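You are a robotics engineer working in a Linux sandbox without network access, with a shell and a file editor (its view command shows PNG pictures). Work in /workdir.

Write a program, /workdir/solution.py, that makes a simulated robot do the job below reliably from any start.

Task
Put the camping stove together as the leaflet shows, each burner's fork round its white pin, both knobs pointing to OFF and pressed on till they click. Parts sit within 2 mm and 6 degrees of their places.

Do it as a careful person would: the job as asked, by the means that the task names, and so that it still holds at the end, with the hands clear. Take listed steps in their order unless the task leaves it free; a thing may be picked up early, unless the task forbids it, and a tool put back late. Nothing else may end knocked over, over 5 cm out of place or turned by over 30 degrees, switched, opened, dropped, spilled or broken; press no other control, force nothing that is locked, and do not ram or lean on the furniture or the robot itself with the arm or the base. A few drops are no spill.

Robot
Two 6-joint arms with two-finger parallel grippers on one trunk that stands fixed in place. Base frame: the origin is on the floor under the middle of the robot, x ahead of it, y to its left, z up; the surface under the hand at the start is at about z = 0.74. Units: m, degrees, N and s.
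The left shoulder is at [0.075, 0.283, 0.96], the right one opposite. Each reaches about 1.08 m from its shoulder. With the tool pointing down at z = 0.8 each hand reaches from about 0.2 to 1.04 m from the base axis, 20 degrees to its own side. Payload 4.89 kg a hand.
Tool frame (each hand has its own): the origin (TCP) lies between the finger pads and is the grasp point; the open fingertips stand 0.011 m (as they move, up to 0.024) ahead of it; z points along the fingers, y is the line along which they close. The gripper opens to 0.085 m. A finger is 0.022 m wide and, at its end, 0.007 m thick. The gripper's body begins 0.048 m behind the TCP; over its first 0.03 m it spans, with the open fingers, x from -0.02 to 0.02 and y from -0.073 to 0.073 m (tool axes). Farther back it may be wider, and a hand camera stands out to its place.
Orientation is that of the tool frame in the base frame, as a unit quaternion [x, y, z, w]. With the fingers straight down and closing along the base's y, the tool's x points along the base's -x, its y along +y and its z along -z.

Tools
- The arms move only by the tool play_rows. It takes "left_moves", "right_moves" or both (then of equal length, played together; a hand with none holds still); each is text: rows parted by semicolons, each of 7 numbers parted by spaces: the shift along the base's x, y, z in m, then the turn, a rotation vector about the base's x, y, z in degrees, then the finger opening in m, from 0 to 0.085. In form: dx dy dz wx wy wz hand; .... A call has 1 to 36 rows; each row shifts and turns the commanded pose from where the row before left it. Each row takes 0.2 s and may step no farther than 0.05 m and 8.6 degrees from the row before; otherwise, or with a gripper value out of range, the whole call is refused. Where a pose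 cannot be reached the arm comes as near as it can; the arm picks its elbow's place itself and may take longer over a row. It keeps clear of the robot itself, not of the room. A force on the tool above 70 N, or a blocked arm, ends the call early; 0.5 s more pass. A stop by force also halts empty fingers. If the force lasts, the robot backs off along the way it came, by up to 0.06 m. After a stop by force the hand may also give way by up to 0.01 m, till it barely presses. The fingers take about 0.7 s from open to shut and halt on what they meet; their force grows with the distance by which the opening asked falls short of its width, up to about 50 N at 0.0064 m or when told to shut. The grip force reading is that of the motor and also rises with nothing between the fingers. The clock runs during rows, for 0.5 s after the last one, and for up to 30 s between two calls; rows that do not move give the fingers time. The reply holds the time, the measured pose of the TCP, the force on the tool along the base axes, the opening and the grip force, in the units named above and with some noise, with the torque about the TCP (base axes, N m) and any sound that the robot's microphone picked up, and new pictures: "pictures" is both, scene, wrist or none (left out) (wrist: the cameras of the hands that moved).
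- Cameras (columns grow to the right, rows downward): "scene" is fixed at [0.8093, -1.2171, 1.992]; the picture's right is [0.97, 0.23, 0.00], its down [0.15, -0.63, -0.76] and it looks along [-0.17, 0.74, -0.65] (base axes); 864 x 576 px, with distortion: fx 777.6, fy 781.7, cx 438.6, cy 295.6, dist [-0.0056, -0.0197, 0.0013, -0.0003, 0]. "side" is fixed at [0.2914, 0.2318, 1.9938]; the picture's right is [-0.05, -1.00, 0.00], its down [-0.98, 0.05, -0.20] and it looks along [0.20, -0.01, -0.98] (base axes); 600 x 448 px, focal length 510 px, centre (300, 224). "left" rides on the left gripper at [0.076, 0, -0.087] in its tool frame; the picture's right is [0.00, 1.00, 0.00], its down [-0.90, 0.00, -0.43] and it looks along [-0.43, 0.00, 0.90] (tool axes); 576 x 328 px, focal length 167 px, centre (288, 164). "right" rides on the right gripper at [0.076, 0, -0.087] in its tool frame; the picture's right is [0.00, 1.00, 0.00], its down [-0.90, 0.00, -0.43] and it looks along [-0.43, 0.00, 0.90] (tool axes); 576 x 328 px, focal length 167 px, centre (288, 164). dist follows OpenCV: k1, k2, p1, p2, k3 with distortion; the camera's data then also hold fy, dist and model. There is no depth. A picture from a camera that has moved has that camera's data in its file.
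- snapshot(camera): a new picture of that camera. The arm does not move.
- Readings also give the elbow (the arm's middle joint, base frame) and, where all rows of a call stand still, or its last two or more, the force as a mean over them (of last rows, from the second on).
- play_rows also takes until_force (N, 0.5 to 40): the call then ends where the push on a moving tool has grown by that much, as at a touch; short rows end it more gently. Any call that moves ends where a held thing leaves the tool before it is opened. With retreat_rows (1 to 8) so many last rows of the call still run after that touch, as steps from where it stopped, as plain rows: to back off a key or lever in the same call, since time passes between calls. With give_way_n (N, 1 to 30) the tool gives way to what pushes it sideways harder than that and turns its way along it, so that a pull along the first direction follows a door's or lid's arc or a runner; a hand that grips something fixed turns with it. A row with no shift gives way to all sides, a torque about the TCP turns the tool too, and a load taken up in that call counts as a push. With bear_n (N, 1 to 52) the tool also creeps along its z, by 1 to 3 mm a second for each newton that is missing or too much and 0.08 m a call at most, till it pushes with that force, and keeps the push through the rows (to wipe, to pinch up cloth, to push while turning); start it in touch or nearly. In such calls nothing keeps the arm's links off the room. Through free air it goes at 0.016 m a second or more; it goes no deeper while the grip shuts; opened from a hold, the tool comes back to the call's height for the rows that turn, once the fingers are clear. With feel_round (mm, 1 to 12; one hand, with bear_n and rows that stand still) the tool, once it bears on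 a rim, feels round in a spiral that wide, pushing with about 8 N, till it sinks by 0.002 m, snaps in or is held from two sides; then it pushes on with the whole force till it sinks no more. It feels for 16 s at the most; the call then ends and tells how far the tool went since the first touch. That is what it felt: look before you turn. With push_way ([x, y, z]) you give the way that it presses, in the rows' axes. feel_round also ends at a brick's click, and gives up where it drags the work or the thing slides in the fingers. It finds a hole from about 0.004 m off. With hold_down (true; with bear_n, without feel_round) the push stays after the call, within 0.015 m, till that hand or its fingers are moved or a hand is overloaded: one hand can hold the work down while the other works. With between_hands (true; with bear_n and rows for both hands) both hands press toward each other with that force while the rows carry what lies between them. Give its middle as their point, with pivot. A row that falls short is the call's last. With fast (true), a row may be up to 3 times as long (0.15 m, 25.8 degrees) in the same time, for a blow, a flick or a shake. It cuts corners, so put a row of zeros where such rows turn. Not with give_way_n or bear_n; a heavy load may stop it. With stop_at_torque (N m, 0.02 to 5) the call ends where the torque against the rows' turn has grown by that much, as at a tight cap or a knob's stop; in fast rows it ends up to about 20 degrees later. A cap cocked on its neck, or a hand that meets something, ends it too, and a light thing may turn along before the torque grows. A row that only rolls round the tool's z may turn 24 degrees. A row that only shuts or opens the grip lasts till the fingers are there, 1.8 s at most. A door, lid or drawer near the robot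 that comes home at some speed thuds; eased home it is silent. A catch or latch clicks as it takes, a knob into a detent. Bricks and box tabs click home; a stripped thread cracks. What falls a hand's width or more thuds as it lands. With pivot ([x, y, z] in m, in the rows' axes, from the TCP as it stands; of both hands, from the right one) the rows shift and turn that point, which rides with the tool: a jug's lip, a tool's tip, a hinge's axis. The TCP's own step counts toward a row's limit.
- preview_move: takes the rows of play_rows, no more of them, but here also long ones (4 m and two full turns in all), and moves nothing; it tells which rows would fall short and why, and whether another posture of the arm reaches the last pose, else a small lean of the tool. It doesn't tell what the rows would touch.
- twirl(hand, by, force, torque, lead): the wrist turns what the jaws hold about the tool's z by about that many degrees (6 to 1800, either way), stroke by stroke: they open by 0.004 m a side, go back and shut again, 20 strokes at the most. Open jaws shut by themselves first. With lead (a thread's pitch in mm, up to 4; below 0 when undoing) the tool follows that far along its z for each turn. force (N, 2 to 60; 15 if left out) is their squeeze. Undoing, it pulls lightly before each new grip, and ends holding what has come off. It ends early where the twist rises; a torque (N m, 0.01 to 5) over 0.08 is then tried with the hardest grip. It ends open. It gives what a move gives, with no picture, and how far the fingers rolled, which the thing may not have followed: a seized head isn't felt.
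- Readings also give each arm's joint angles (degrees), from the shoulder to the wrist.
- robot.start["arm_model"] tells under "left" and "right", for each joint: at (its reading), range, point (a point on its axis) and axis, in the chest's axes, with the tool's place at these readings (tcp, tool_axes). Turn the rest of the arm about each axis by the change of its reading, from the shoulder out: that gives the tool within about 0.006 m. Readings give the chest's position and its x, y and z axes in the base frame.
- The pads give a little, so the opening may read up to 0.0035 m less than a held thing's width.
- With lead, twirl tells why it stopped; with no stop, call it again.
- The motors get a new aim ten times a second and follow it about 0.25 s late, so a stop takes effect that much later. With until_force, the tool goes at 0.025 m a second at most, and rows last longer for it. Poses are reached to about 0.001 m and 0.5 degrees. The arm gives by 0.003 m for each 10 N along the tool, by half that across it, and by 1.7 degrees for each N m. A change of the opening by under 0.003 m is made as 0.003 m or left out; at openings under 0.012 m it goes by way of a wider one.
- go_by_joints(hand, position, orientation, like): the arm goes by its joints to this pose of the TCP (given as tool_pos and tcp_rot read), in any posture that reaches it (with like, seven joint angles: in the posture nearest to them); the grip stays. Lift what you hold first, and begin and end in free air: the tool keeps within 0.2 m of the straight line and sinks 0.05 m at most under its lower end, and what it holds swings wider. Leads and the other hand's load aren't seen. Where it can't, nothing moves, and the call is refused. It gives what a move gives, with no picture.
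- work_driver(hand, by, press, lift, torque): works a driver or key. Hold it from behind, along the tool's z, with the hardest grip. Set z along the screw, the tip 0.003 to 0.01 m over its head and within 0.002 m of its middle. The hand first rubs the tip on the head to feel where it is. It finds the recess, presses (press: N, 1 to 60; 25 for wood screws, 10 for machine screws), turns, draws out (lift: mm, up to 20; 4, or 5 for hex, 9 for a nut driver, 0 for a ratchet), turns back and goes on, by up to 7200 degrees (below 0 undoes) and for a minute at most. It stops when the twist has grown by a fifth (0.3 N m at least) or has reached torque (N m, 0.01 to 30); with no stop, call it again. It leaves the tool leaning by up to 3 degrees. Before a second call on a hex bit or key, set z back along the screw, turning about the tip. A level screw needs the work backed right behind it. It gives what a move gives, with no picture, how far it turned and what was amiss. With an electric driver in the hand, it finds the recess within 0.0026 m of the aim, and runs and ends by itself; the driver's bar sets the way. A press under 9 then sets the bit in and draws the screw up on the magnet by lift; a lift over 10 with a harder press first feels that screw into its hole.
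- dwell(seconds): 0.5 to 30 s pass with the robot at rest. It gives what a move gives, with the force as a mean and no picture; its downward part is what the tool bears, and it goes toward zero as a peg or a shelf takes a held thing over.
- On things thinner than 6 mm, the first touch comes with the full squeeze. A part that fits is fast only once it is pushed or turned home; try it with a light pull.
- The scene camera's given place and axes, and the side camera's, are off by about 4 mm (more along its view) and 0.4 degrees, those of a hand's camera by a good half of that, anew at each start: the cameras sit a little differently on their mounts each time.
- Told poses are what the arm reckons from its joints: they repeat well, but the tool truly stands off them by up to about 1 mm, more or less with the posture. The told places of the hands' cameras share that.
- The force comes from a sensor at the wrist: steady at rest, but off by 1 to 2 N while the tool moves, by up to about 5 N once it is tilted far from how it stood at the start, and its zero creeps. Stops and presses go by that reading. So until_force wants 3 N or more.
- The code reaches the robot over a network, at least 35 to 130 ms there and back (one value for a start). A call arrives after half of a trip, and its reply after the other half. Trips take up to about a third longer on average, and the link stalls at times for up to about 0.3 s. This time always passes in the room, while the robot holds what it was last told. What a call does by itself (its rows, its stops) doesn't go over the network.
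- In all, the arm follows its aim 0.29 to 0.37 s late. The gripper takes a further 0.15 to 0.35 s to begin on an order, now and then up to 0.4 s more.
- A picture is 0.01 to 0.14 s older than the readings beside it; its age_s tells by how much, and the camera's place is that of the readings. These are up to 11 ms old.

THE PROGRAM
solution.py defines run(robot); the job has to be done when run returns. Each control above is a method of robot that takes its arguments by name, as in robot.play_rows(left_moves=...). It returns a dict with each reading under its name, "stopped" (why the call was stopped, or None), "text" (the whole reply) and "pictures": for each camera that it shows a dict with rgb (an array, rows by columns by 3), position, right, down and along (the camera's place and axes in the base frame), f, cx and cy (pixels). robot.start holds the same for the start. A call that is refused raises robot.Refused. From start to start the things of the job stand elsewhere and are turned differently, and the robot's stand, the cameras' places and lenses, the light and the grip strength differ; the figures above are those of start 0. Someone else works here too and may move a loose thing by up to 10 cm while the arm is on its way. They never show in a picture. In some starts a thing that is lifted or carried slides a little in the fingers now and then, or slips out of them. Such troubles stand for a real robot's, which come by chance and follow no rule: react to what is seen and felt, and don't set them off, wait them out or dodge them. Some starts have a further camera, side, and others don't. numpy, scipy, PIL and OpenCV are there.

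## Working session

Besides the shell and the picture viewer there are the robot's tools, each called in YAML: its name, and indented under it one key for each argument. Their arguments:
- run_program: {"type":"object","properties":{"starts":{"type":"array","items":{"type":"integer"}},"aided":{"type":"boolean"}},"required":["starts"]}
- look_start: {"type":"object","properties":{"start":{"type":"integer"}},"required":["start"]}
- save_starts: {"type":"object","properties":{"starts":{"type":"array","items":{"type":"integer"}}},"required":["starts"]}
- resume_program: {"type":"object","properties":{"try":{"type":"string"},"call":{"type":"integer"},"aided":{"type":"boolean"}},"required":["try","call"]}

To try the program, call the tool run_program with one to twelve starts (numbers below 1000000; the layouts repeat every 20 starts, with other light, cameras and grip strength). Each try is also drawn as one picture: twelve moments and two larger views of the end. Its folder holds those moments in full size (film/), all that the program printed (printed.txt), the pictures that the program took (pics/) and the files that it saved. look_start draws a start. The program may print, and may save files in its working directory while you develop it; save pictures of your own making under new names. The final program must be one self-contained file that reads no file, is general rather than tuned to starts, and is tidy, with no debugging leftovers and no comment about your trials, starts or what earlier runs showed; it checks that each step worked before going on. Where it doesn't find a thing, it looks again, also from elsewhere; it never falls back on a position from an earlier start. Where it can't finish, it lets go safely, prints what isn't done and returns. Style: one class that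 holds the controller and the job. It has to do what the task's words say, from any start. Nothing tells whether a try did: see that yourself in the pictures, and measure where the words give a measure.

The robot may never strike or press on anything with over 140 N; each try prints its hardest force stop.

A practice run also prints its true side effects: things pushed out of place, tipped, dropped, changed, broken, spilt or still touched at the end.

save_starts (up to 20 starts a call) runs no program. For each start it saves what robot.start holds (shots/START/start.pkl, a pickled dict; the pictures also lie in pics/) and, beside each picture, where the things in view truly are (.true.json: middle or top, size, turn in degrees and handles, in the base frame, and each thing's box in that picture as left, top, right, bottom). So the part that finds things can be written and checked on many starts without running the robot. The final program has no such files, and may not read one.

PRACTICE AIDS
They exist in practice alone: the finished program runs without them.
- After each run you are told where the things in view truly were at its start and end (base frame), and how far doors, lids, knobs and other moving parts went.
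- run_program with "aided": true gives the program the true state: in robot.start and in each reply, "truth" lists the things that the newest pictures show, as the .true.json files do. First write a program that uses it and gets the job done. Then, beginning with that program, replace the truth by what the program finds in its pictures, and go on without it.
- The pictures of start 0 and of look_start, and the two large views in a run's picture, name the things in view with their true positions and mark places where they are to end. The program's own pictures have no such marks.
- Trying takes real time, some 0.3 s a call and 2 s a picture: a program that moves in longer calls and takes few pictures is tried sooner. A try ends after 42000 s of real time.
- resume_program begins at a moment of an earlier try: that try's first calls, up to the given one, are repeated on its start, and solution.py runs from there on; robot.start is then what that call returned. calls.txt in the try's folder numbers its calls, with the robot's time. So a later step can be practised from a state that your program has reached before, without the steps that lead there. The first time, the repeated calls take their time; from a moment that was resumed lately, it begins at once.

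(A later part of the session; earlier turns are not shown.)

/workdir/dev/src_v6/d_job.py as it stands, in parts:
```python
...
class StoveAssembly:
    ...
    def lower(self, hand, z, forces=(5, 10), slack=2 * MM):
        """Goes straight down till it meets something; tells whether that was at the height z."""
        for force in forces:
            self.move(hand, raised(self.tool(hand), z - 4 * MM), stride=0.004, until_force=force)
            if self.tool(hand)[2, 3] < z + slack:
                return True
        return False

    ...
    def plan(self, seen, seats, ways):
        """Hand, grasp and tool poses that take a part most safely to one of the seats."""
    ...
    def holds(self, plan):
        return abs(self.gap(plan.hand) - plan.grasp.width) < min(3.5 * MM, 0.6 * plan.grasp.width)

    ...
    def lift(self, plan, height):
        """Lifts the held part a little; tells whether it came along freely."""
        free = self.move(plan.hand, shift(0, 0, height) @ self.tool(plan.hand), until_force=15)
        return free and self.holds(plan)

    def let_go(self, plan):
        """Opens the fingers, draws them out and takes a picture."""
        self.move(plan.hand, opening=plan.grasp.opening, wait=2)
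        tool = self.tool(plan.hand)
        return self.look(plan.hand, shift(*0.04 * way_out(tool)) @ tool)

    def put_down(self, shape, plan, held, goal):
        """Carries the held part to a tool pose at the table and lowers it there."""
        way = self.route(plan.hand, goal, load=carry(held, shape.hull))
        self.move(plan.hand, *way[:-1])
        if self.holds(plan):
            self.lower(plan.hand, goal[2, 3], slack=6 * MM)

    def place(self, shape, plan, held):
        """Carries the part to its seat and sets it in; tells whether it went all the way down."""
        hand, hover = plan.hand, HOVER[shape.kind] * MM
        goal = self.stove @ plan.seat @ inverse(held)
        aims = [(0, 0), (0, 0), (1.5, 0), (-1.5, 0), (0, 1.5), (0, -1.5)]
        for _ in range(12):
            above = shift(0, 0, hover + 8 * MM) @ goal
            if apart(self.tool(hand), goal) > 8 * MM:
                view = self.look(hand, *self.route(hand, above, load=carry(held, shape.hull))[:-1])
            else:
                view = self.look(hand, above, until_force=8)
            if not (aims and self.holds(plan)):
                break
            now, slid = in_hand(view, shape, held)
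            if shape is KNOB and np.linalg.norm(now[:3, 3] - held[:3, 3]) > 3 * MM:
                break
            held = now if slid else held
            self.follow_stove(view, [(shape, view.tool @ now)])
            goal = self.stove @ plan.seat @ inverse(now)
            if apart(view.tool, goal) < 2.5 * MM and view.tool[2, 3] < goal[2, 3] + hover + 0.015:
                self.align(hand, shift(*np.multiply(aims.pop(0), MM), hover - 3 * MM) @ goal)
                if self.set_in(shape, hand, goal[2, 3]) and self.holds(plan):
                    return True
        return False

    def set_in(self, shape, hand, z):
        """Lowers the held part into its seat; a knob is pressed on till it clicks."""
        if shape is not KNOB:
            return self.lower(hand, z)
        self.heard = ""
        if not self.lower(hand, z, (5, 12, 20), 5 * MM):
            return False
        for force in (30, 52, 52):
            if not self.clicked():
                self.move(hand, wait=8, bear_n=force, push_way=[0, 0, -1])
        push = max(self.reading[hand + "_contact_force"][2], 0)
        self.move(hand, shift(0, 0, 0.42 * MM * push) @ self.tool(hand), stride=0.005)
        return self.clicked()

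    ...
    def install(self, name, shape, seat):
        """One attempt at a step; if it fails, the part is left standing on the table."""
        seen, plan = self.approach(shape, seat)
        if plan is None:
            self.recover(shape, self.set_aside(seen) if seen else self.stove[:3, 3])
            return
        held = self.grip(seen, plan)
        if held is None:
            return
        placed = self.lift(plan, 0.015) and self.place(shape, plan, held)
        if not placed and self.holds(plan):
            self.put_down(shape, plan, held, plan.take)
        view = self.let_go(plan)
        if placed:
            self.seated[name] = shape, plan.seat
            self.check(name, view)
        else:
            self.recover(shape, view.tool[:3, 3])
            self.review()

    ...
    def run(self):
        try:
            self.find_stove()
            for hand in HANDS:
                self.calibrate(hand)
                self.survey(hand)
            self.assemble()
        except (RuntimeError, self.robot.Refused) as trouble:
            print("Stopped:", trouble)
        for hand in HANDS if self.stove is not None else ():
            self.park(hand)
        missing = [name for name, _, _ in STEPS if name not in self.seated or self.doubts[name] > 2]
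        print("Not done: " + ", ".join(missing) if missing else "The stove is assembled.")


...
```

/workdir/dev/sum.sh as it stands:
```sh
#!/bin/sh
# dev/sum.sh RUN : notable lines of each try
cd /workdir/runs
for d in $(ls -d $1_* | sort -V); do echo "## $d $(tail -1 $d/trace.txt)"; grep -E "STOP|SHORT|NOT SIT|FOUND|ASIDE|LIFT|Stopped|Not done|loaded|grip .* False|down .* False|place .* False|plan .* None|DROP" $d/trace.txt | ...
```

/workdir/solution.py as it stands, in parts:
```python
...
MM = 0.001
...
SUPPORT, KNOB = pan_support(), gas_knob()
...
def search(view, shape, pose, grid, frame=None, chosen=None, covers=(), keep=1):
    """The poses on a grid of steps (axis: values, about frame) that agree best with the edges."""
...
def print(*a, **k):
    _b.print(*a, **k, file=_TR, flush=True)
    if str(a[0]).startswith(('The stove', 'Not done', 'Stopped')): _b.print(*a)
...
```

```bash
cd /workdir; python3 - <<'E'
def sub(f,a,b):
    s=open(f).read(); assert s.count(a)==1,(f,a,s.count(a)); open(f,'w').write(s.replace(a,b))
sub('src/d_job.py','''        placed = self.lift(plan, 0.015) and self.place(shape, plan, held)
        if not placed and self.holds(plan):
            self.put_down(shape, plan, held, plan.take)
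        view = self.let_go(plan)
''','''        placed = False
        try:
            placed = self.lift(plan, 0.015) and self.place(shape, plan, held)
        finally:
            if not placed and self.holds(plan):
                self.put_down(shape, plan, held, plan.take)
            view = self.let_go(plan)
''')
sub('src/d_job.py','''except (RuntimeError, self.robot.Refused) as trouble''','''except (RuntimeError, ValueError, self.robot.Refused) as trouble''')
sub('src/d_job.py','''        """Carries the part to its seat and sets it in; tells whether it went all the way down."""
''','''        """Carries the part to its seat and sets it in; tells whether it went all the way down.

        A knob that has slid between the pads is not pressed on; it has to be taken anew.
        """
''')
E
sh dev/build.sh
```

```text
1677 solution.py
```

run_program:
  starts: [78,79,80,81,82,83,84,85,86,87,88,89]

```text
start 78: the program ran to its end; ended at 553 s after 207 calls; force stops 0; side effects: none; picture: runs/020_start78/film.png
truly, at the start (base frame, m): large drip ring middle [0.391, -0.458, 0.747], turned -108.0 degrees; large burner base middle [0.312, 0.258, 0.751], turned 168.0 degrees; large flame ring middle [0.347, -0.088, 0.746], turned 100.0 degrees; large burner top middle [0.341, 0.021, 0.747], turned 7.0 degrees; pan support middle [0.669, 0.389, 0.766], turned -140.0 degrees; small drip ring middle [0.412, 0.432, 0.747], turned 63.0 degrees; small burner base middle [0.353, -0.239, 0.751], turned 74.0 degrees; small flame ring middle [0.351, 0.173, 0.746], turned -97.0 degrees; small burner top middle [0.326, 0.105, 0.747], turned 77.0 degrees; pan support middle [0.589, -0.299, 0.766], turned -24.0 degrees; gas knob middle [0.655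, 0.543, 0.753], turned -3.0 degrees; gas knob middle [0.436, -0.219, 0.753], turned -38.0 degrees; camping stove middle [0.527, 0.05, 0.791], turned -90.0 degrees; leaflet middle [0.834, -0.017, 0.873], turned -91.0 degrees
truly, at the end (base frame, m): large drip ring middle [0.54, 0.151, 0.817], turned -123.0 degrees; large burner base middle [0.534, 0.15, 0.829], turned -89.0 degrees; large flame ring middle [0.539, 0.15, 0.841], turned 100.0 degrees; large burner top middle [0.54, 0.15, 0.849], turned 22.0 degrees; pan support middle [0.54, 0.151, 0.836], turned 180.0 degrees; small drip ring middle [0.54, -0.05, 0.817], turned 77.0 degrees; small burner base middle [0.534, -0.05, 0.829], turned -91.0 degrees; small flame ring middle [0.54, -0.05, 0.841], turned -82.0 degrees; small burner top middle [0.54, -0.05, 0.849], turned 78.0 degrees; pan support middle [0.54, -0.049, 0.836], turned -90.0 degrees; gas knob middle [0.438, 0.005, 0.825], turned -90.0 degrees; gas knob middle [0.438, 0.095, 0.825], turned -90.0 degrees
The stove is assembled.

start 79: the program ran to its end; ended at 529 s after 209 calls; force stops 0; side effects: none; picture: runs/020_start79/film.png
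truly, at the start (base frame, m): large drip ring middle [0.368, -0.198, 0.747], turned 92.0 degrees; large burner base middle [0.291, 0.46, 0.751], turned -74.0 degrees; large flame ring middle [0.301, 0.11, 0.746], turned 86.0 degrees; large burner top middle [0.288, 0.207, 0.747], turned -106.0 degrees; pan support middle [0.617, 0.542, 0.766], turned 178.0 degrees; small drip ring middle [0.35, 0.636, 0.747], turned 133.0 degrees; small burner base middle [0.258, -0.086, 0.751], turned 5.0 degrees; small flame ring middle [0.274, 0.356, 0.746], turned 62.0 degrees; small burner top middle [0.286, -0.006, 0.747], turned 150.0 degrees; pan support middle [0.571, -0.197, 0.766], turned 104.0 degrees; gas knob middle [0.435, 0.425, 0.753], turned -26.0 degrees; gas knob middle [0.601, -0.342, 0.753], turned -59.0 degrees; camping stove middle [0.477, 0.15, 0.791], turned -90.0 degrees; leaflet middle [0.749, 0.165, 0.873], turned -99.0 degrees
truly, at the end (base frame, m): large drip ring middle [0.49, 0.25, 0.817], turned 48.0 degrees; large burner base middle [0.483, 0.251, 0.829], turned -90.0 degrees; large flame ring middle [0.489, 0.251, 0.841], turned 86.0 degrees; large burner top middle [0.489, 0.25, 0.849], turned -106.0 degrees; pan support middle [0.489, 0.25, 0.836], turned 90.0 degrees; small drip ring middle [0.49, 0.052, 0.817], turned 133.0 degrees; small burner base middle [0.483, 0.05, 0.829], turned -91.0 degrees; small flame ring middle [0.488, 0.05, 0.841], turned 76.0 degrees; small burner top middle [0.489, 0.05, 0.849], turned 150.0 degrees; pan support middle [0.489, 0.051, 0.836], turned 90.0 degrees; gas knob middle [0.388, 0.195, 0.825], turned -90.0 degrees; gas knob middle [0.388, 0.105, 0.825], turned -90.0 degrees
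The stove is assembled.

start 80: the program ran to its end; ended at 515 s after 200 calls; force stops 0; side effects: none; picture: runs/020_start80/film.png
truly, at the start (base frame, m): large drip ring middle [0.494, -0.203, 0.747], turned 104.0 degrees; large burner base middle [0.687, 0.677, 0.751], turned -92.0 degrees; large flame ring middle [0.438, 0.05, 0.746], turned -90.0 degrees; large burner top middle [0.45, 0.473, 0.747], turned -117.0 degrees; pan support middle [0.781, 0.521, 0.766], turned -162.0 degrees; small drip ring middle [0.459, 0.724, 0.747], turned 121.0 degrees; small burner base middle [0.402, -0.033, 0.751], turned -137.0 degrees; small flame ring middle [0.42, 0.319, 0.746], turned -46.0 degrees; small burner top middle [0.443, 0.136, 0.747], turned -173.0 degrees; pan support middle [0.845, -0.143, 0.766], turned -97.0 degrees; gas knob middle [0.629, 0.479, 0.753], turned -55.0 degrees; gas knob middle [0.511, -0.071, 0.753], turned -109.0 degrees; camping stove middle [0.627, 0.2, 0.791], turned -90.0 degrees; leaflet middle [0.908, 0.188, 0.873], turned -86.0 degrees
truly, at the end (base frame, m): large drip ring middle [0.64, 0.3, 0.817], turned 104.0 degrees; large burner base middle [0.633, 0.3, 0.829], turned -90.0 degrees; large flame ring middle [0.639, 0.299, 0.841], turned -90.0 degrees; large burner top middle [0.639, 0.3, 0.849], turned -117.0 degrees; pan support middle [0.64, 0.299, 0.836], turned 90.0 degrees; small drip ring middle [0.64, 0.101, 0.817], turned 121.0 degrees; small burner base middle [0.633, 0.1, 0.829], turned -90.0 degrees; small flame ring middle [0.639, 0.1, 0.841], turned -46.0 degrees; small burner top middle [0.64, 0.1, 0.849], turned -173.0 degrees; pan support middle [0.64, 0.099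, 0.836], turned -90.0 degrees; gas knob middle [0.538, 0.245, 0.825], turned -90.0 degrees; gas knob middle [0.538, 0.155, 0.825], turned -90.0 degrees
The stove is assembled.

start 81: the program ran to its end; ended at 539 s after 212 calls; force stops 0; side effects: none; picture: runs/020_start81/film.png
truly, at the start (base frame, m): large drip ring middle [0.381, -0.306, 0.747], turned -91.0 degrees; large burner base middle [0.303, 0.324, 0.751], turned 153.0 degrees; large flame ring middle [0.311, 0.068, 0.746], turned 111.0 degrees; large burner top middle [0.342, -0.045, 0.747], turned 15.0 degrees; pan support middle [0.586, 0.533, 0.766], turned -64.0 degrees; small drip ring middle [0.388, 0.546, 0.747], turned -43.0 degrees; small burner base middle [0.46, -0.407, 0.751], turned -82.0 degrees; small flame ring middle [0.355, 0.17, 0.746], turned -57.0 degrees; small burner top middle [0.317, -0.162, 0.747], turned 129.0 degrees; pan support middle [0.536, -0.198, 0.766], turned 2.0 degrees; gas knob middle [0.476, 0.355, 0.753], turned 167.0 degrees; gas knob middle [0.667, -0.329, 0.753], turned -110.0 degrees; camping stove middle [0.527, 0.1, 0.791], turned -90.0 degrees; leaflet middle [0.78, 0.149, 0.873], turned -94.0 degrees
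truly, at the end (base frame, m): large drip ring middle [0.54, 0.199, 0.817], turned -77.0 degrees; large burner base middle [0.534, 0.2, 0.829], turned -90.0 degrees; large flame ring middle [0.539, 0.2, 0.841], turned 110.0 degrees; large burner top middle [0.54, 0.2, 0.849], turned 15.0 degrees; pan support middle [0.54, 0.2, 0.836], turned 0.0 degrees; small drip ring middle [0.54, 0.0, 0.817], turned -27.0 degrees; small burner base middle [0.533, 0.0, 0.829], turned -90.0 degrees; small flame ring middle [0.539, 0.0, 0.841], turned -56.0 degrees; small burner top middle [0.54, 0.0, 0.849], turned 129.0 degrees; pan support middle [0.539, 0.001, 0.836], turned 0.0 degrees; gas knob middle [0.438, 0.145, 0.825], turned -90.0 degrees; gas knob middle [0.438, 0.055, 0.825], turned -90.0 degrees
The stove is assembled.

start 82: the program ran to its end; ended at 684 s after 247 calls; force stops 0; side effects: none; picture: runs/020_start82/film.png
truly, at the start (base frame, m): large drip ring middle [0.382, -0.41, 0.747], turned -91.0 degrees; large burner base middle [0.616, 0.578, 0.751], turned 180.0 degrees; large flame ring middle [0.351, -0.066, 0.746], turned 76.0 degrees; large burner top middle [0.35, 0.028, 0.747], turned -120.0 degrees; pan support middle [0.579, 0.365, 0.766], turned 17.0 degrees; small drip ring middle [0.373, 0.425, 0.747], turned -90.0 degrees; small burner base middle [0.397, -0.267, 0.751], turned 87.0 degrees; small flame ring middle [0.398, 0.3, 0.746], turned 144.0 degrees; small burner top middle [0.312, -0.161, 0.747], turned 178.0 degrees; pan support middle [0.591, -0.291, 0.766], turned -59.0 degrees; gas knob middle [0.496, 0.554, 0.753], turned 29.0 degrees; gas knob middle [0.442, -0.204, 0.753], turned -91.0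 degrees; camping stove middle [0.527, 0.05, 0.791], turned -90.0 degrees; leaflet middle [0.821, -0.037, 0.873], turned -92.0 degrees
truly, at the end (base frame, m): large drip ring middle [0.54, 0.151, 0.817], turned -103.0 degrees; large burner base middle [0.534, 0.15, 0.829], turned -90.0 degrees; large flame ring middle [0.54, 0.15, 0.841], turned 76.0 degrees; large burner top middle [0.54, 0.15, 0.849], turned -120.0 degrees; pan support middle [0.54, 0.15, 0.836], turned 90.0 degrees; small drip ring middle [0.539, -0.049, 0.817], turned -76.0 degrees; small burner base middle [0.534, -0.05, 0.829], turned -91.0 degrees; small flame ring middle [0.54, -0.051, 0.841], turned -171.0 degrees; small burner top middle [0.54, -0.05, 0.849], turned 178.0 degrees; pan support middle [0.54, -0.05, 0.836], turned -89.0 degrees; gas knob middle [0.438, 0.005, 0.825], turned -89.0 degrees; gas knob middle [0.438, 0.095, 0.825], turned -91.0 degrees
The stove is assembled.

start 83: the program ran to its end; ended at 517 s after 203 calls; force stops 0; side effects: none; picture: runs/020_start83/film.png
truly, at the start (base frame, m): large drip ring middle [0.434, -0.236, 0.747], turned 142.0 degrees; large burner base middle [0.332, 0.397, 0.751], turned -87.0 degrees; large flame ring middle [0.312, 0.009, 0.746], turned -4.0 degrees; large burner top middle [0.311, 0.21, 0.747], turned -90.0 degrees; pan support middle [0.565, 0.512, 0.766], turned -110.0 degrees; small drip ring middle [0.337, 0.498, 0.747], turned 179.0 degrees; small burner base middle [0.289, -0.14, 0.751], turned -18.0 degrees; small flame ring middle [0.304, 0.299, 0.746], turned 49.0 degrees; small burner top middle [0.336, 0.093, 0.747], turned 28.0 degrees; pan support middle [0.642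, -0.165, 0.766], turned 165.0 degrees; gas knob middle [0.371, 0.594, 0.753], turned -177.0 degrees; gas knob middle [0.356, -0.066, 0.753], turned -130.0 degrees; leaflet middle [0.769, 0.184, 0.873], turned -89.0 degrees; camping stove middle [0.527, 0.15, 0.791], turned -90.0 degrees
truly, at the end (base frame, m): large drip ring middle [0.54, 0.25, 0.817], turned 142.0 degrees; large burner base middle [0.534, 0.25, 0.829], turned -90.0 degrees; large flame ring middle [0.54, 0.25, 0.841], turned -4.0 degrees; large burner top middle [0.539, 0.251, 0.849], turned -91.0 degrees; pan support middle [0.54, 0.25, 0.836], turned -180.0 degrees; small drip ring middle [0.541, 0.051, 0.817], turned 179.0 degrees; small burner base middle [0.534, 0.05, 0.829], turned -90.0 degrees; small flame ring middle [0.54, 0.05, 0.841], turned 64.0 degrees; small burner top middle [0.539, 0.05, 0.849], turned 28.0 degrees; pan support middle [0.54, 0.051, 0.836], turned -180.0 degrees; gas knob middle [0.438, 0.105, 0.825], turned -90.0 degrees; gas knob middle [0.438, 0.195, 0.825], turned -90.0 degrees
The stove is assembled.

start 84: the program ran to its end; ended at 818 s after 263 calls; force stops 0; side effects: none; picture: runs/020_start84/film.png
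truly, at the start (base frame, m): large drip ring middle [0.445, -0.274, 0.747], turned 76.0 degrees; large burner base middle [0.394, 0.419, 0.751], turned 63.0 degrees; large flame ring middle [0.525, -0.149, 0.746], turned -84.0 degrees; large burner top middle [0.371, 0.171, 0.747], turned -88.0 degrees; pan support middle [0.572, 0.437, 0.766], turned -65.0 degrees; small drip ring middle [0.387, 0.552, 0.747], turned -72.0 degrees; small burner base middle [0.381, -0.14, 0.751], turned 145.0 degrees; small flame ring middle [0.377, 0.25, 0.746], turned -9.0 degrees; small burner top middle [0.382, 0.044, 0.747], turned -174.0 degrees; pan support middle [0.655, -0.219, 0.766], turned -79.0 degrees; gas knob middle [0.727, 0.613, 0.753], turned 33.0 degrees; gas knob middle [0.541, -0.385, 0.753], turned 97.0 degrees; camping stove middle [0.577, 0.1, 0.791], turned -90.0 degrees; leaflet middle [0.853, 0.095, 0.873], turned -91.0 degrees
truly, at the end (base frame, m): large drip ring middle [0.59, 0.2, 0.817], turned 44.0 degrees; large burner base middle [0.584, 0.201, 0.829], turned -90.0 degrees; large flame ring middle [0.589, 0.2, 0.841], turned -13.0 degrees; large burner top middle [0.59, 0.2, 0.849], turned -84.0 degrees; pan support middle [0.59, 0.2, 0.836], turned 0.0 degrees; small drip ring middle [0.59, 0.0, 0.817], turned -57.0 degrees; small burner base middle [0.583, 0.0, 0.829], turned -89.0 degrees; small flame ring middle [0.589, 0.0, 0.841], turned -54.0 degrees; small burner top middle [0.589, 0.0, 0.849], turned -174.0 degrees; pan support middle [0.589, 0.0, 0.836], turned -90.0 degrees; gas knob middle [0.488, 0.145, 0.825], turned -90.0 degrees; gas knob middle [0.488, 0.055, 0.825], turned -90.0 degrees
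The stove is assembled.

start 85: the program ran to its end; ended at 562 s after 210 calls; force stops 0; side effects: none; picture: runs/020_start85/film.png
truly, at the start (base frame, m): large drip ring middle [0.583, -0.291, 0.747], turned 94.0 degrees; large burner base middle [0.513, 0.427, 0.751], turned 6.0 degrees; large flame ring middle [0.416, -0.077, 0.746], turned 95.0 degrees; large burner top middle [0.426, 0.157, 0.747], turned -158.0 degrees; pan support middle [0.653, 0.4, 0.766], turned -8.0 degrees; small drip ring middle [0.457, 0.555, 0.747], turned -122.0 degrees; small burner base middle [0.48, -0.169, 0.751], turned -84.0 degrees; small flame ring middle [0.419, 0.252, 0.746], turned -147.0 degrees; small burner top middle [0.413, 0.074, 0.747], turned -112.0 degrees; pan support middle [0.769, -0.282, 0.766], turned 134.0 degrees; gas knob middle [0.742, 0.541, 0.753], turned -2.0 degrees; gas knob middle [0.417, -0.273, 0.753], turned 129.0 degrees; camping stove middle [0.627, 0.1, 0.791], turned -90.0 degrees
truly, at the end (base frame, m): large drip ring middle [0.64, 0.201, 0.817], turned 79.0 degrees; large burner base middle [0.633, 0.2, 0.829], turned -91.0 degrees; large flame ring middle [0.639, 0.2, 0.841], turned 96.0 degrees; large burner top middle [0.639, 0.2, 0.849], turned 172.0 degrees; pan support middle [0.64, 0.199, 0.836], turned 0.0 degrees; small drip ring middle [0.64, 0.0, 0.817], turned -152.0 degrees; small burner base middle [0.634, 0.0, 0.829], turned -90.0 degrees; small flame ring middle [0.639, 0.0, 0.841], turned -146.0 degrees; small burner top middle [0.64, 0.0, 0.849], turned -112.0 degrees; pan support middle [0.64, 0.001, 0.836], turned -180.0 degrees; gas knob middle [0.538, 0.055, 0.825],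 turned -90.0 degrees; gas knob middle [0.538, 0.145, 0.825], turned -90.0 degrees
The stove is assembled.

start 86: the program ran to its end; ended at 576 s after 214 calls; force stops 0; side effects: none; picture: runs/020_start86/film.png
truly, at the start (base frame, m): large drip ring middle [0.332, -0.28, 0.747], turned -64.0 degrees; large burner base middle [0.331, 0.441, 0.751], turned -172.0 degrees; large flame ring middle [0.414, -0.105, 0.746], turned -158.0 degrees; large burner top middle [0.361, 0.189, 0.747], turned -180.0 degrees; pan support middle [0.573, 0.479, 0.766], turned -47.0 degrees; small drip ring middle [0.391, 0.618, 0.747], turned -11.0 degrees; small burner base middle [0.462, -0.23, 0.751], turned 80.0 degrees; small flame ring middle [0.307, 0.266, 0.746], turned -5.0 degrees; small burner top middle [0.36, 0.066, 0.747], turned -127.0 degrees; pan support middle [0.637, -0.168, 0.766], turned -137.0 degrees; gas knob middle [0.593, 0.638, 0.753], turned 33.0 degrees; gas knob middle [0.452, -0.376, 0.753], turned 115.0 degrees; camping stove middle [0.527, 0.15, 0.791], turned -90.0 degrees; leaflet middle [0.836, 0.165, 0.873], turned -92.0 degrees
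truly, at the end (base frame, m): large drip ring middle [0.54, 0.25, 0.817], turned -34.0 degrees; large burner base middle [0.534, 0.25, 0.829], turned -89.0 degrees; large flame ring middle [0.539, 0.25, 0.841], turned 157.0 degrees; large burner top middle [0.54, 0.25, 0.849], turned -180.0 degrees; pan support middle [0.54, 0.25, 0.836], turned -90.0 degrees; small drip ring middle [0.54, 0.05, 0.817], turned -12.0 degrees; small burner base middle [0.533, 0.05, 0.829], turned -90.0 degrees; small flame ring middle [0.54, 0.05, 0.841], turned 10.0 degrees; small burner top middle [0.54, 0.05, 0.849], turned -126.0 degrees; pan support middle [0.54, 0.05, 0.836], turned 90.0 degrees; gas knob middle [0.438, 0.195, 0.825], turned -90.0 degrees; gas knob middle [0.438, 0.105, 0.825], turned -90.0 degrees
The stove is assembled.

start 87: the program ran to its end; ended at 512 s after 202 calls; force stops 0; side effects: none; picture: runs/020_start87/film.png
truly, at the start (base frame, m): large drip ring middle [0.411, -0.181, 0.747], turned -118.0 degrees; large burner base middle [0.374, 0.512, 0.751], turned 148.0 degrees; large flame ring middle [0.386, 0.051, 0.746], turned 14.0 degrees; large burner top middle [0.364, 0.411, 0.747], turned 140.0 degrees; pan support middle [0.667, 0.56, 0.766], turned 87.0 degrees; small drip ring middle [0.389, 0.662, 0.747], turned -179.0 degrees; small burner base middle [0.407, -0.041, 0.751], turned -7.0 degrees; small flame ring middle [0.522, 0.551, 0.746], turned 137.0 degrees; small burner top middle [0.39, 0.155, 0.747], turned -94.0 degrees; pan support middle [0.593, -0.048, 0.766], turned -172.0 degrees; gas knob middle [0.618, 0.688, 0.753], turned -160.0 degrees; gas knob middle [0.613, -0.208, 0.753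], turned -155.0 degrees; camping stove middle [0.577, 0.25, 0.791], turned -90.0 degrees
truly, at the end (base frame, m): large drip ring middle [0.59, 0.35, 0.817], turned -117.0 degrees; large burner base middle [0.585, 0.35, 0.829], turned -89.0 degrees; large flame ring middle [0.59, 0.35, 0.841], turned 15.0 degrees; large burner top middle [0.589, 0.35, 0.849], turned 140.0 degrees; pan support middle [0.59, 0.35, 0.836], turned 90.0 degrees; small drip ring middle [0.59, 0.15, 0.817], turned -180.0 degrees; small burner base middle [0.584, 0.15, 0.829], turned -90.0 degrees; small flame ring middle [0.59, 0.15, 0.841], turned 137.0 degrees; small burner top middle [0.59, 0.151, 0.849], turned -94.0 degrees; pan support middle [0.59, 0.149, 0.836], turned -90.0 degrees; gas knob middle [0.488, 0.295, 0.825], turned -90.0 degrees; gas knob middle [0.488, 0.205, 0.825], turned -90.0 degrees
The stove is assembled.

start 88: the program ran to its end; ended at 522 s after 204 calls; force stops 0; side effects: none; picture: runs/020_start88/film.png
truly, at the start (base frame, m): large drip ring middle [0.5, -0.318, 0.747], turned 95.0 degrees; large burner base middle [0.381, 0.404, 0.751], turned -41.0 degrees; large flame ring middle [0.391, 0.006, 0.746], turned -6.0 degrees; large burner top middle [0.393, 0.171, 0.747], turned -25.0 degrees; pan support middle [0.593, 0.552, 0.766], turned -1.0 degrees; small drip ring middle [0.413, 0.522, 0.747], turned -85.0 degrees; small burner base middle [0.449, -0.123, 0.751], turned 149.0 degrees; small flame ring middle [0.41, 0.293, 0.746], turned 57.0 degrees; small burner top middle [0.407, 0.084, 0.747], turned 29.0 degrees; pan support middle [0.693, -0.162, 0.766], turned -78.0 degrees; gas knob middle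 [0.389, 0.613, 0.753], turned -164.0 degrees; gas knob middle [0.632, -0.326, 0.753], turned -25.0 degrees; camping stove middle [0.577, 0.15, 0.791], turned -90.0 degrees; leaflet middle [0.856, 0.183, 0.873], turned -87.0 degrees
truly, at the end (base frame, m): large drip ring middle [0.589, 0.25, 0.817], turned 81.0 degrees; large burner base middle [0.584, 0.25, 0.829], turned -91.0 degrees; large flame ring middle [0.589, 0.25, 0.841], turned -36.0 degrees; large burner top middle [0.59, 0.25, 0.849], turned -25.0 degrees; pan support middle [0.589, 0.25, 0.836], turned 0.0 degrees; small drip ring middle [0.589, 0.05, 0.817], turned -69.0 degrees; small burner base middle [0.584, 0.05, 0.829], turned -90.0 degrees; small flame ring middle [0.59, 0.05, 0.841], turned 57.0 degrees; small burner top middle [0.59, 0.05, 0.849], turned 30.0 degrees; pan support middle [0.59, 0.05, 0.836], turned 1.0 degrees; gas knob middle [0.488, 0.195, 0.825], turned -90.0 degrees; gas knob middle [0.488, 0.105, 0.825], turned -90.0 degrees
The stove is assembled.

start 89: the program ran to its end; ended at 540 s after 215 calls; force stops 0; side effects: none; picture: runs/020_start89/film.png
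truly, at the start (base frame, m): large drip ring middle [0.367, -0.343, 0.747], turned 139.0 degrees; large burner base middle [0.311, 0.363, 0.751], turned -159.0 degrees; large flame ring middle [0.33, -0.003, 0.746], turned -107.0 degrees; large burner top middle [0.44, 0.38, 0.747], turned 107.0 degrees; pan support middle [0.616, 0.404, 0.766], turned -85.0 degrees; small drip ring middle [0.457, 0.621, 0.747], turned -122.0 degrees; small burner base middle [0.345, -0.145, 0.751], turned -179.0 degrees; small flame ring middle [0.329, 0.262, 0.746], turned 22.0 degrees; small burner top middle [0.331, 0.162, 0.747], turned 135.0 degrees; pan support middle [0.547, -0.212, 0.766], turned -96.0 degrees; gas knob middle [0.358, 0.476, 0.753], turned -12.0 degrees; gas knob middle [0.521, -0.391, 0.753], turned 0.0 degrees; camping stove middle [0.527, 0.1, 0.791], turned -90.0 degrees; leaflet middle [0.796, -0.024, 0.873], turned -98.0 degrees
truly, at the end (base frame, m): large drip ring middle [0.54, 0.2, 0.817], turned 110.0 degrees; large burner base middle [0.534, 0.2, 0.829], turned -89.0 degrees; large flame ring middle [0.54, 0.2, 0.841], turned -107.0 degrees; large burner top middle [0.54, 0.2, 0.849], turned 152.0 degrees; pan support middle [0.54, 0.2, 0.836], turned -180.0 degrees; small drip ring middle [0.54, 0.001, 0.817], turned -121.0 degrees; small burner base middle [0.533, 0.001, 0.829], turned -90.0 degrees; small flame ring middle [0.54, 0.0, 0.841], turned 22.0 degrees; small burner top middle [0.54, 0.0, 0.849], turned 135.0 degrees; pan support middle [0.54, 0.001, 0.836], turned -180.0 degrees; gas knob middle [0.438, 0.145, 0.825], turned -90.0 degrees; gas knob middle [0.438, 0.055, 0.825], turned -90.0 degrees
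The stove is assembled.
```

```bash
cd /workdir; ls runs/020_start79; sh dev/sum.sh 020 170 40 | grep -v SHORT; grep -E "calibrated|==|held|follow|sits|down " runs/020_start79/trace.txt | cut -c1-150 | head -75
```

```text
calls.txt
film
film.png
log.pkl
pics
printed.txt
solution.py
trace.txt
## 020_start78 calls 207 pictures 77 time 552.6 real 679 cpu 51
## 020_start79 calls 209 pictures 78 time 529.3 real 666 cpu 51
## 020_start80 calls 200 pictures 78 time 514.5 real 661 cpu 50
## 020_start81 calls 212 pictures 78 time 538.8 real 681 cpu 49
## 020_start82 calls 247 pictures 93 time 683.5 real 839 cpu 89
  down #48 v25 False 2.5 [0.0, -0.4, 0.3]
  down #52 v26 False 2.5 [-1.1, -0.4, 1.4]
  down #56 v27 False 2.7 [0.5, -1.2, 1.5]
   #71 STOP stopped in row 5 (left hand): the held thing left the tool
  place #72 v32 False gap 16.5 (613.6 571.7 877.3 y-70.0 t0.3)
  FOUND #79 v38 large burner base (605.1 566.4 739.8 y111.5 t0.0) score 0.59 stands rel [ 65.4 516.4 -70.2] 
## 020_start83 calls 203 pictures 77 time 517.5 real 659 cpu 53
## 020_start84 calls 263 pictures 108 time 818.4 real 973 cpu 164
   #27 STOP stopped in row 4 (left hand): the held thing left the tool
  place #28 v19 False gap 0.0 (445.8 -211.6 901.6 y-0.3 t21.2)
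  FOUND #36 v25 large drip ring (445.8 -280.6 738.6 y137.5 t0.0) score 0.63 stands rel [-145.1 -380.1  -70.4] 
   #44 STOP stopped in row 4 (right hand): the held thing left the tool
  place #45 v28 False gap 0.0 (491.6 -322.2 901.3 y47.0 t21.1)
  FOUND #52 v34 large drip ring (448.9 -284.2 738.8 y0.0 t0.0) score 0.62 stands rel [-142.  -383.8  -70.2] 
   #62 STOP stopped in row 5 (right hand): the held thing left the tool
  place #63 v37 False gap 0.0 (464.8 -342.5 901.2 y15.0 t20.9)
  FOUND #70 v43 large drip ring (449.5 -289.0 738.7 y137.5 t0.0) score 0.63 stands rel [-141.4 -388.6  -70.3] 
## 020_start85 calls 210 pictures 80 time 561.5 real 681 cpu 56
  grip #37 v23 False gap 14.0
## 020_start86 calls 214 pictures 82 time 576.4 real 708 cpu 53
  grip #186 v70 False gap 21.6
## 020_start87 calls 202 pictures 79 time 512.3 real 683 cpu 52
## 020_start88 calls 204 pictures 82 time 521.6 real 673 cpu 54
  grip #102 v46 False gap 69.9
## 020_start89 calls 215 pictures 80 time 540.5 real 697 cpu 51
  grip #185 v68 False gap 22.3
 calibrated left [ 1.1  1.3  1.1  0.1  0.1 -0.2] [0. 0. 0.] (489.4 150.8 809.1 y0.1 t0.0)
 calibrated right [-3.5  0.7 -4.2  0.1  0.   0. ] [-0.1  0.4 -0.4] (489.4 150.8 809.1 y0.1 t0.0)
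== large drip ring #18 v16 t=91
  held #28 v19 [-0.1  0.5 -0.1  0.1 -0.3  0.1]  (488.5 251.8 873.3 y-14.7 t0.1) 
  follow #28 v19 (489.4 150.4 809.5 y0.0 t0.0)
  held #29 v20 [-0.3  0.5 -0.2  0.2 -0.4  0.1]  (489.4 249.9 857.9 y-15.3 t0.4) 
  follow #29 v20 (489.5 150.2 809.6 y0.0 t0.0)
  down #31 v20 True -0.2 [1.5, -0.1, 0.9]
  follow #33 v21 (489.5 150.3 809.8 y0.1 t0.0)
  sits? #33 v21 large drip ring 1 [ 0.6 -0.3 -1.   0.2  0.4  0. ] score 0.55 
== small drip ring #33 v21 t=132
  held #42 v24 [-0.4  0.3 -0.1  0.1 -0.3 -0. ]  (489.3 51.4 872.1 y0.1 t0.2) 
  follow #42 v24 (489.5 150.7 809.6 y-0.0 t0.0)
  held #43 v25 [-0.3  0.6 -0.3  0.2 -0.3  0.1]  (489.6 51.5 858.0 y0.1 t0.2) 
  follow #43 v25 (489.7 150.6 809.7 y-0.0 t0.0)
  down #47 v25 True -0.5 [1.5, -0.4, 0.9]
  follow #49 v26 (489.6 150.7 809.7 y-0.0 t0.0)
  sits? #49 v26 small drip ring 1 [-0.1  0.4 -0.6  1.3  0.9  0. ] score 0.56 
== large burner base #49 v26 t=166
  held #59 v29 [ 0.1  0.4 -0.2 -0.  -0.1  0.1]  (489.8 251.2 862.1 y-180.0 t0.3) 
  follow #59 v29 (489.6 150.6 809.7 y0.3 t0.0)
  held #60 v30 [ 0.3  0.1 -0.2 -0.  -0.1  0.2]  (488.5 250.7 844.1 y180.0 t0.2) 
  follow #60 v30 (489.6 150.5 809.6 y0.3 t0.0)
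  down #62 v30 True 0.1 [1.5, -2.5, 0.6]
  follow #64 v31 (489.4 150.6 809.4 y0.3 t0.0)
  sits? #64 v31 large burner base 1 [ 0.4  0.5  0.5  0.9 -0.6 -0.4] score 0.73 
== small burner base #64 v31 t=195
  held #73 v34 [ 0.4 -0.   0.1 -0.  -0.   0. ]  (489.8 50.2 861.5 y-179.5 t0.3) 
  follow #73 v34 (489.4 150.3 809.4 y0.0 t0.0)
  held #74 v35 [ 0.2  0.1  0.1  0.   0.  -0. ]  (490.2 50.0 843.7 y-179.9 t0.2) 
  follow #74 v35 (489.7 150.5 809.5 y0.1 t0.0)
  down #77 v35 True -0.3 [-0.1, 0.8, 1.3]
  follow #79 v36 (489.6 150.6 809.7 y0.1 t0.0)
  sits? #79 v36 small burner base 1 [-0.  -0.3 -0.5  0.2 -1.4 -0.2] score 0.69 
== large flame ring #79 v36 t=232
  held #88 v39 [-0.3  0.2 -0.1  0.  -0.1 -0. ]  (490.2 251.1 860.4 y0.0 t0.0) 
  follow #88 v39 (489.8 150.9 809.9 y0.2 t0.0)
  down #91 v39 True -0.8 [0.6, -0.8, 0.0]
  follow #93 v40 (489.6 150.4 810.0 y0.2 t0.0)
  sits? #93 v40 large flame ring 1 [ 0.1  0.7 -0.6  0.1 -1.  -0. ] score 0.74 
== small flame ring #93 v40 t=264
  held #103 v43 [-0.2  0.2  0.   0.  -0.   0. ]  (489.7 50.1 860.2 y0.3 t0.4) 
  follow #103 v43 (488.8 150.4 810.1 y0.2 t0.0)
  down #107 v43 True -1.3 [1.0, -2.0, 0.0]
  follow #109 v44 (489.0 150.8 810.0 y0.2 t0.0)
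  sits? #109 v44 small flame ring 1 [-1.1 -0.1 -1.1  0.1 -0.6 -0. ] score 0.79 
== large burner top #109 v44 t=293
  held #117 v47 [-0.   0.1 -0.2 -0.  -0.1 -0. ]  (489.6 250.2 865.8 y0.0 t0.1) 
  follow #117 v47 (489.5 150.3 809.8 y0.2 t0.0)
  down #120 v47 True -0.9 [0.6, -1.7, -0.2]
  follow #122 v48 (489.5 150.2 809.6 y0.2 t0.0)
  sits? #122 v48 large burner top 1 [-0.   0.3 -0.   0.3  0.7 -0. ] score 0.84 
== small burner top #122 v48 t=319
  held #132 v51 [ 0.3  0.2  0.1 -0.   0.   0. ]  (489.5 50.8 865.1 y-0.0 t0.2) 
  follow #132 v51 (489.5 150.7 810.2 y0.1 t0.0)
  down #134 v51 True -1.2 [0.1, -0.1, 0.3]
  follow #136 v52 (489.2 150.5 810.2 y0.1 t0.0)
  sits? #136 v52 small burner top 1 [-0.6  0.1 -0.4 -0.   0.2  0. ] score 0.83 
== large pan support #136 v52 t=345
  held #144 v55 [-0.3  0.   0.   0.   0.3 -0.2]  (488.6 250.7 886.0 y-44.5 t0.7) 
  follow #144 v55 (488.9 150.4 808.9 y0.2 t0.0)
  held #145 v56 [-0.4  0.2 -0.  -0.   0.3 -0.2]  (489.1 250.5 828.4 y-45.0 t0.2) 
  follow #145 v56 (489.7 150.5 809.6 y0.3 t0.0)
  down #148 v56 True 0.2 [0.0, -0.7, 0.1]
  follow #150 v57 (489.5 150.9 809.4 y0.4 t0.0)
  sits? #150 v57 pan support 1 [ 0.4 -0.6  0.6  0.2  0.4  0.1] score 0.78 
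== small pan support #150 v57 t=379
  held #159 v60 [0.1 0.1 0.1 0.  0.2 0.2]  (489.5 51.4 874.9 y-44.6 t0.2) 
  follow #159 v60 (489.2 150.9 808.4 y0.1 t0.0)
  held #160 v61 [-0.2 -0.  -0.1  0.1  0.1  0.2]  (489.0 50.4 828.6 y-45.1 t0.2) 
  follow #160 v61 (488.5 150.7 808.8 y0.3 t0.0)
  down #164 v61 True 0.8 [1.3, 0.9, 0.5]
  follow #166 v62 (488.8 150.9 808.5 y0.3 t0.0)
  sits? #166 v62 pan support 1 [-0.5  0.2  0.7  0.2  0.1 89.9] score 0.81 
== left gas knob #166 v62 t=417
```

```bash
cd /workdir; grep -E "==|plan|grip|STOP|place|held" runs/020_start84/trace.txt | cut -c1-170 | head -30; sed -n '25,29p;42,46p;60,64p;78,82p' runs/020_start84/calls.txt | cut -c1-420; grep -A22 "== small drip" runs/020_start82/trace.txt | cut -c1-150 | grep -v scan
```

```text
== large drip ring #18 v16 t=91
  plan #20 v16 left cost 6.1 take (446.0 -211.5 767.8 y0.0 t21.0) put (589.7 262.4 837.9 y0.1 t21.0) w4 rest 0
  grip #25 v18 True gap 3.9
   #27 STOP stopped in row 4 (left hand): the held thing left the tool; the commanded pose is now the measured one
  place #28 v19 False gap 0.0 (445.8 -211.6 901.6 y-0.3 t21.2)
== large drip ring #36 v25 t=163
  plan #37 v25 right cost 6.5 take (491.9 -322.8 767.6 y47.5 t21.0) put (589.9 137.3 837.9 y0.1 t21.0) w4 rest 0
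  grip #42 v27 True gap 3.5
   #44 STOP stopped in row 4 (right hand): the held thing left the tool; the commanded pose is now the measured one
  place #45 v28 False gap 0.0 (491.6 -322.2 901.3 y47.0 t21.1)
== large drip ring #52 v34 t=235
  plan #53 v34 right cost 6.4 take (465.1 -344.7 767.7 y15.0 t21.0) put (589.9 137.3 837.9 y0.1 t21.0) w4 rest 0
  grip #60 v36 True gap 3.1
   #62 STOP stopped in row 5 (right hand): the held thing left the tool; the commanded pose is now the measured one
  place #63 v37 False gap 0.0 (464.8 -342.5 901.2 y15.0 t20.9)
== large drip ring #70 v43 t=305
  plan #72 v43 left cost 7.1 take (430.7 -229.3 767.6 y17.5 t21.0) put (605.9 260.3 837.9 y-14.9 t21.0) w4 rest 0
  grip #77 v45 True gap 3.5
  held #79 v46 [ 0.6  0.3 -0.   0.   0.   0.2]  (588.1 200.3 872.2 y-15.1 t0.7) 
  held #80 v47 [ 0.7 -0.1 -0.1  0.1  0.1  0.2]  (590.8 199.4 857.1 y-14.6 t0.1) 
  place #84 v47 True gap 3.5 (606.7 259.3 838.7 y-14.7 t20.4)
== small drip ring #86 v48 t=362
  plan #87 v48 left cost 6.1 take (401.7 606.8 767.7 y-15.0 t21.0) put (590.5 56.3 838.6 y0.1 t21.0) w4 rest 0
  grip #92 v50 True gap 3.9
  held #94 v51 [-1.   0.2 -0.2  0.1 -0.3 -0.1]  (592.3 0.7 871.8 y-0.0 t0.3) 
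  held #95 v52 [-0.9  0.  -0.3  0.2 -0.3 -0.1]  (590.0 -0.3 857.9 y0.0 t0.3) 
  place #97 v52 True gap 3.9 (589.3 55.6 837.8 y-0.1 t20.9)
== large burner base #99 v53 t=392
  plan #100 v53 left cost 2.3 take (389.5 421.5 765.6 y113.6 t0.0) put (590.0 199.7 844.5 y-40.0 t0.0) w56 rest 0
  grip #107 v55 True gap 55.8
25 116.4 s play_rows
26 117.9 s play_rows
27 119.2 s play_rows
28 119.3 s snapshot
29 121.0 s play_rows
42 191.7 s play_rows
43 193.2 s play_rows
44 194.5 s play_rows
45 194.6 s snapshot
46 196.2 s play_rows
60 263.3 s play_rows
61 264.8 s play_rows
62 266.1 s play_rows
63 266.2 s snapshot
64 267.8 s play_rows
78 345.5 s play_rows
79 350.3 s play_rows
80 352.1 s play_rows
81 353.6 s play_rows
82 354.7 s play_rows
== small drip ring #32 v21 t=123
  plan #34 v21 left cost 6.1 take (387.5 479.6 768.4 y-15.0 t21.0) put (540.6 7.0 839.1 y0.2 t21.0) w4 rest 0
  close #36 v23 (372.3 425.7 739.7 y0.0 t0.0) score 0.54 
  grip #41 v23 True gap 4.0
  held #43 v24 [ 0.3  0.6  0.2 -0.   0.2  0. ]  (539.9 -49.6 872.2 y0.0 t0.1) 
  follow #43 v24 (539.9 50.1 810.0 y0.0 t0.0)
  held #44 v25 [ 0.3  0.7  0.1 -0.   0.1  0. ]  (540.2 -49.5 857.7 y0.0 t0.1) 
  follow #44 v25 (540.1 50.1 809.7 y0.0 t0.0)
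  down #48 v25 False 2.5 [0.0, -0.4, 0.3]
  held #49 v26 [0.3 0.4 0.  0.  0.  0.1]  (540.0 -50.2 857.5 y0.0 t0.2) 
  follow #49 v26 (540.0 50.0 809.8 y0.0 t0.0)
  down #52 v26 False 2.5 [-1.1, -0.4, 1.4]
  held #53 v27 [0.5 0.1 0.1 0.  0.2 0. ]  (539.8 -50.0 858.0 y-0.1 t0.4) 
  follow #53 v27 (540.3 50.0 810.0 y0.0 t0.0)
  down #56 v27 False 2.7 [0.5, -1.2, 1.5]
  held #57 v28 [ 0.9 -0.3  1.4  0.   0.7 -0.1] SLID (539.4 -51.2 856.4 y-0.2 t0.7) 
  follow #57 v28 (539.9 50.1 809.9 y0.0 t0.0)
  down #61 v28 True 1.9 [0.2, -0.5, 1.7]
  place #61 v28 True gap 3.6 (539.2 7.1 841.5 y0.5 t20.3)
  follow #63 v29 (540.1 50.0 810.1 y0.0 t0.0)
  sits? #63 v29 small drip ring 1 [ 0.3  0.4 -1.3 -1.1  1.1  0. ] score 0.58 
== large burner base #63 v29 t=188
```

```bash
cd /workdir; python3 - <<'E'
def sub(f,a,b):
    s=open(f).read(); assert s.count(a)==1,(f,a,s.count(a)); open(f,'w').write(s.replace(a,b))
sub('src/d_job.py','''        """Lowers the held part into its seat; a knob is pressed on till it clicks."""
        if shape is not KNOB:
            return self.lower(hand, z)
''','''        """Lowers the held part into its seat; a knob is pressed on till it clicks.

        A drip ring is held by one side only, so it may hang askew and touch down early.
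        """
        if shape is not KNOB:
            return self.lower(hand, z, slack=(3 if shape.kind == "drip ring" else 2) * MM)
''')
E
sh dev/build.sh final; cp -r src dev/src_v7
python3 - <<'E'
import ast,re,collections
s=open('/workdir/solution.py').read(); t=ast.parse(s)
print('classes',[n.name for n in ast.walk(t) if isinstance(n,ast.ClassDef)])
print('long',[i+1 for i,l in enumerate(s.splitlines()) if len(l)>100],'trailing',[i+1 for i,l in enumerate(s.splitlines()) if l!=l.rstrip()])
words=collections.Counter(re.findall(r'[A-Za-z_]\w*',s))
names=[n.name for n in ast.walk(t) if isinstance(n,ast.FunctionDef)]
for n in t.body:
    if isinstance(n,ast.Assign): names+=[x.id for tg in n.targets for x in ast.walk(tg) if isinstance(x,ast.Name)]
    if isinstance(n,(ast.Import,ast.ImportFrom)): names+=[a.asname or a.name for a in n.names]
print('unused',[n for n in names if words[n]<2])
for f in ast.walk(t):
    if isinstance(f,ast.FunctionDef):
        loads={x.id for x in ast.walk(f) if isinstance(x,ast.Name) and isinstance(x.ctx,ast.Load)}
        st={x.id for x in ast.walk(f) if isinstance(x,ast.Name) and isinstance(x.ctx,ast.Store)}|{a.arg for a in f.args.args}
        u=st-loads-{'_','self'}
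        if u: print(f.name,'unused locals',u)
print([l.strip() for l in s.splitlines() if re.search(r'open\(|pickle|truth|print\(|trial|\brun \d|start \d|debug|TODO',l)])
print([l.strip() for l in s.splitlines() if '#' in l])
E
```

```text
1566 solution.py
classes ['StoveAssembly']
long [] trailing []
unused ['__init__']
['print("Stopped:", trouble)', 'print("Not done: " + ", ".join(missing) if missing else "The stove is assembled.")']
['# ---------------------------------------------------------------- poses', '# ---------------------------------------------------------------- shapes', '# An edge sample is a row: point (3), tangent (3), style.', "# The stove's frame lies on its plate, midway between the burners: x to the back, y to the left.", "# The leaflet's steps: name, shape, and the seat in the stove's frame.", '# ---------------------------------------------------------------- the hand', '# ---------------------------------------------------------------- seeing', '# ---------------------------------------------------------------- grasps and room', "# Each hold: the fingertips' frame, the width between the pads, the opening to come with.", '# ---------------------------------------------------------------- the job', '# How far over its seat a part is lined up, in mm.', "# Spots in the stove's frame: where the cameras look, where a fallen part may lean on a burner,", '# and where a part may be set aside.', '# ------------------------------------------------------------ moving', '# ------------------------------------------------------------ finding the stove', '# ------------------------------------------------------------ finding the parts', '# ------------------------------------------------------------ handling', '# ------------------------------------------------------------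 putting right', '# ------------------------------------------------------------ the steps']
```

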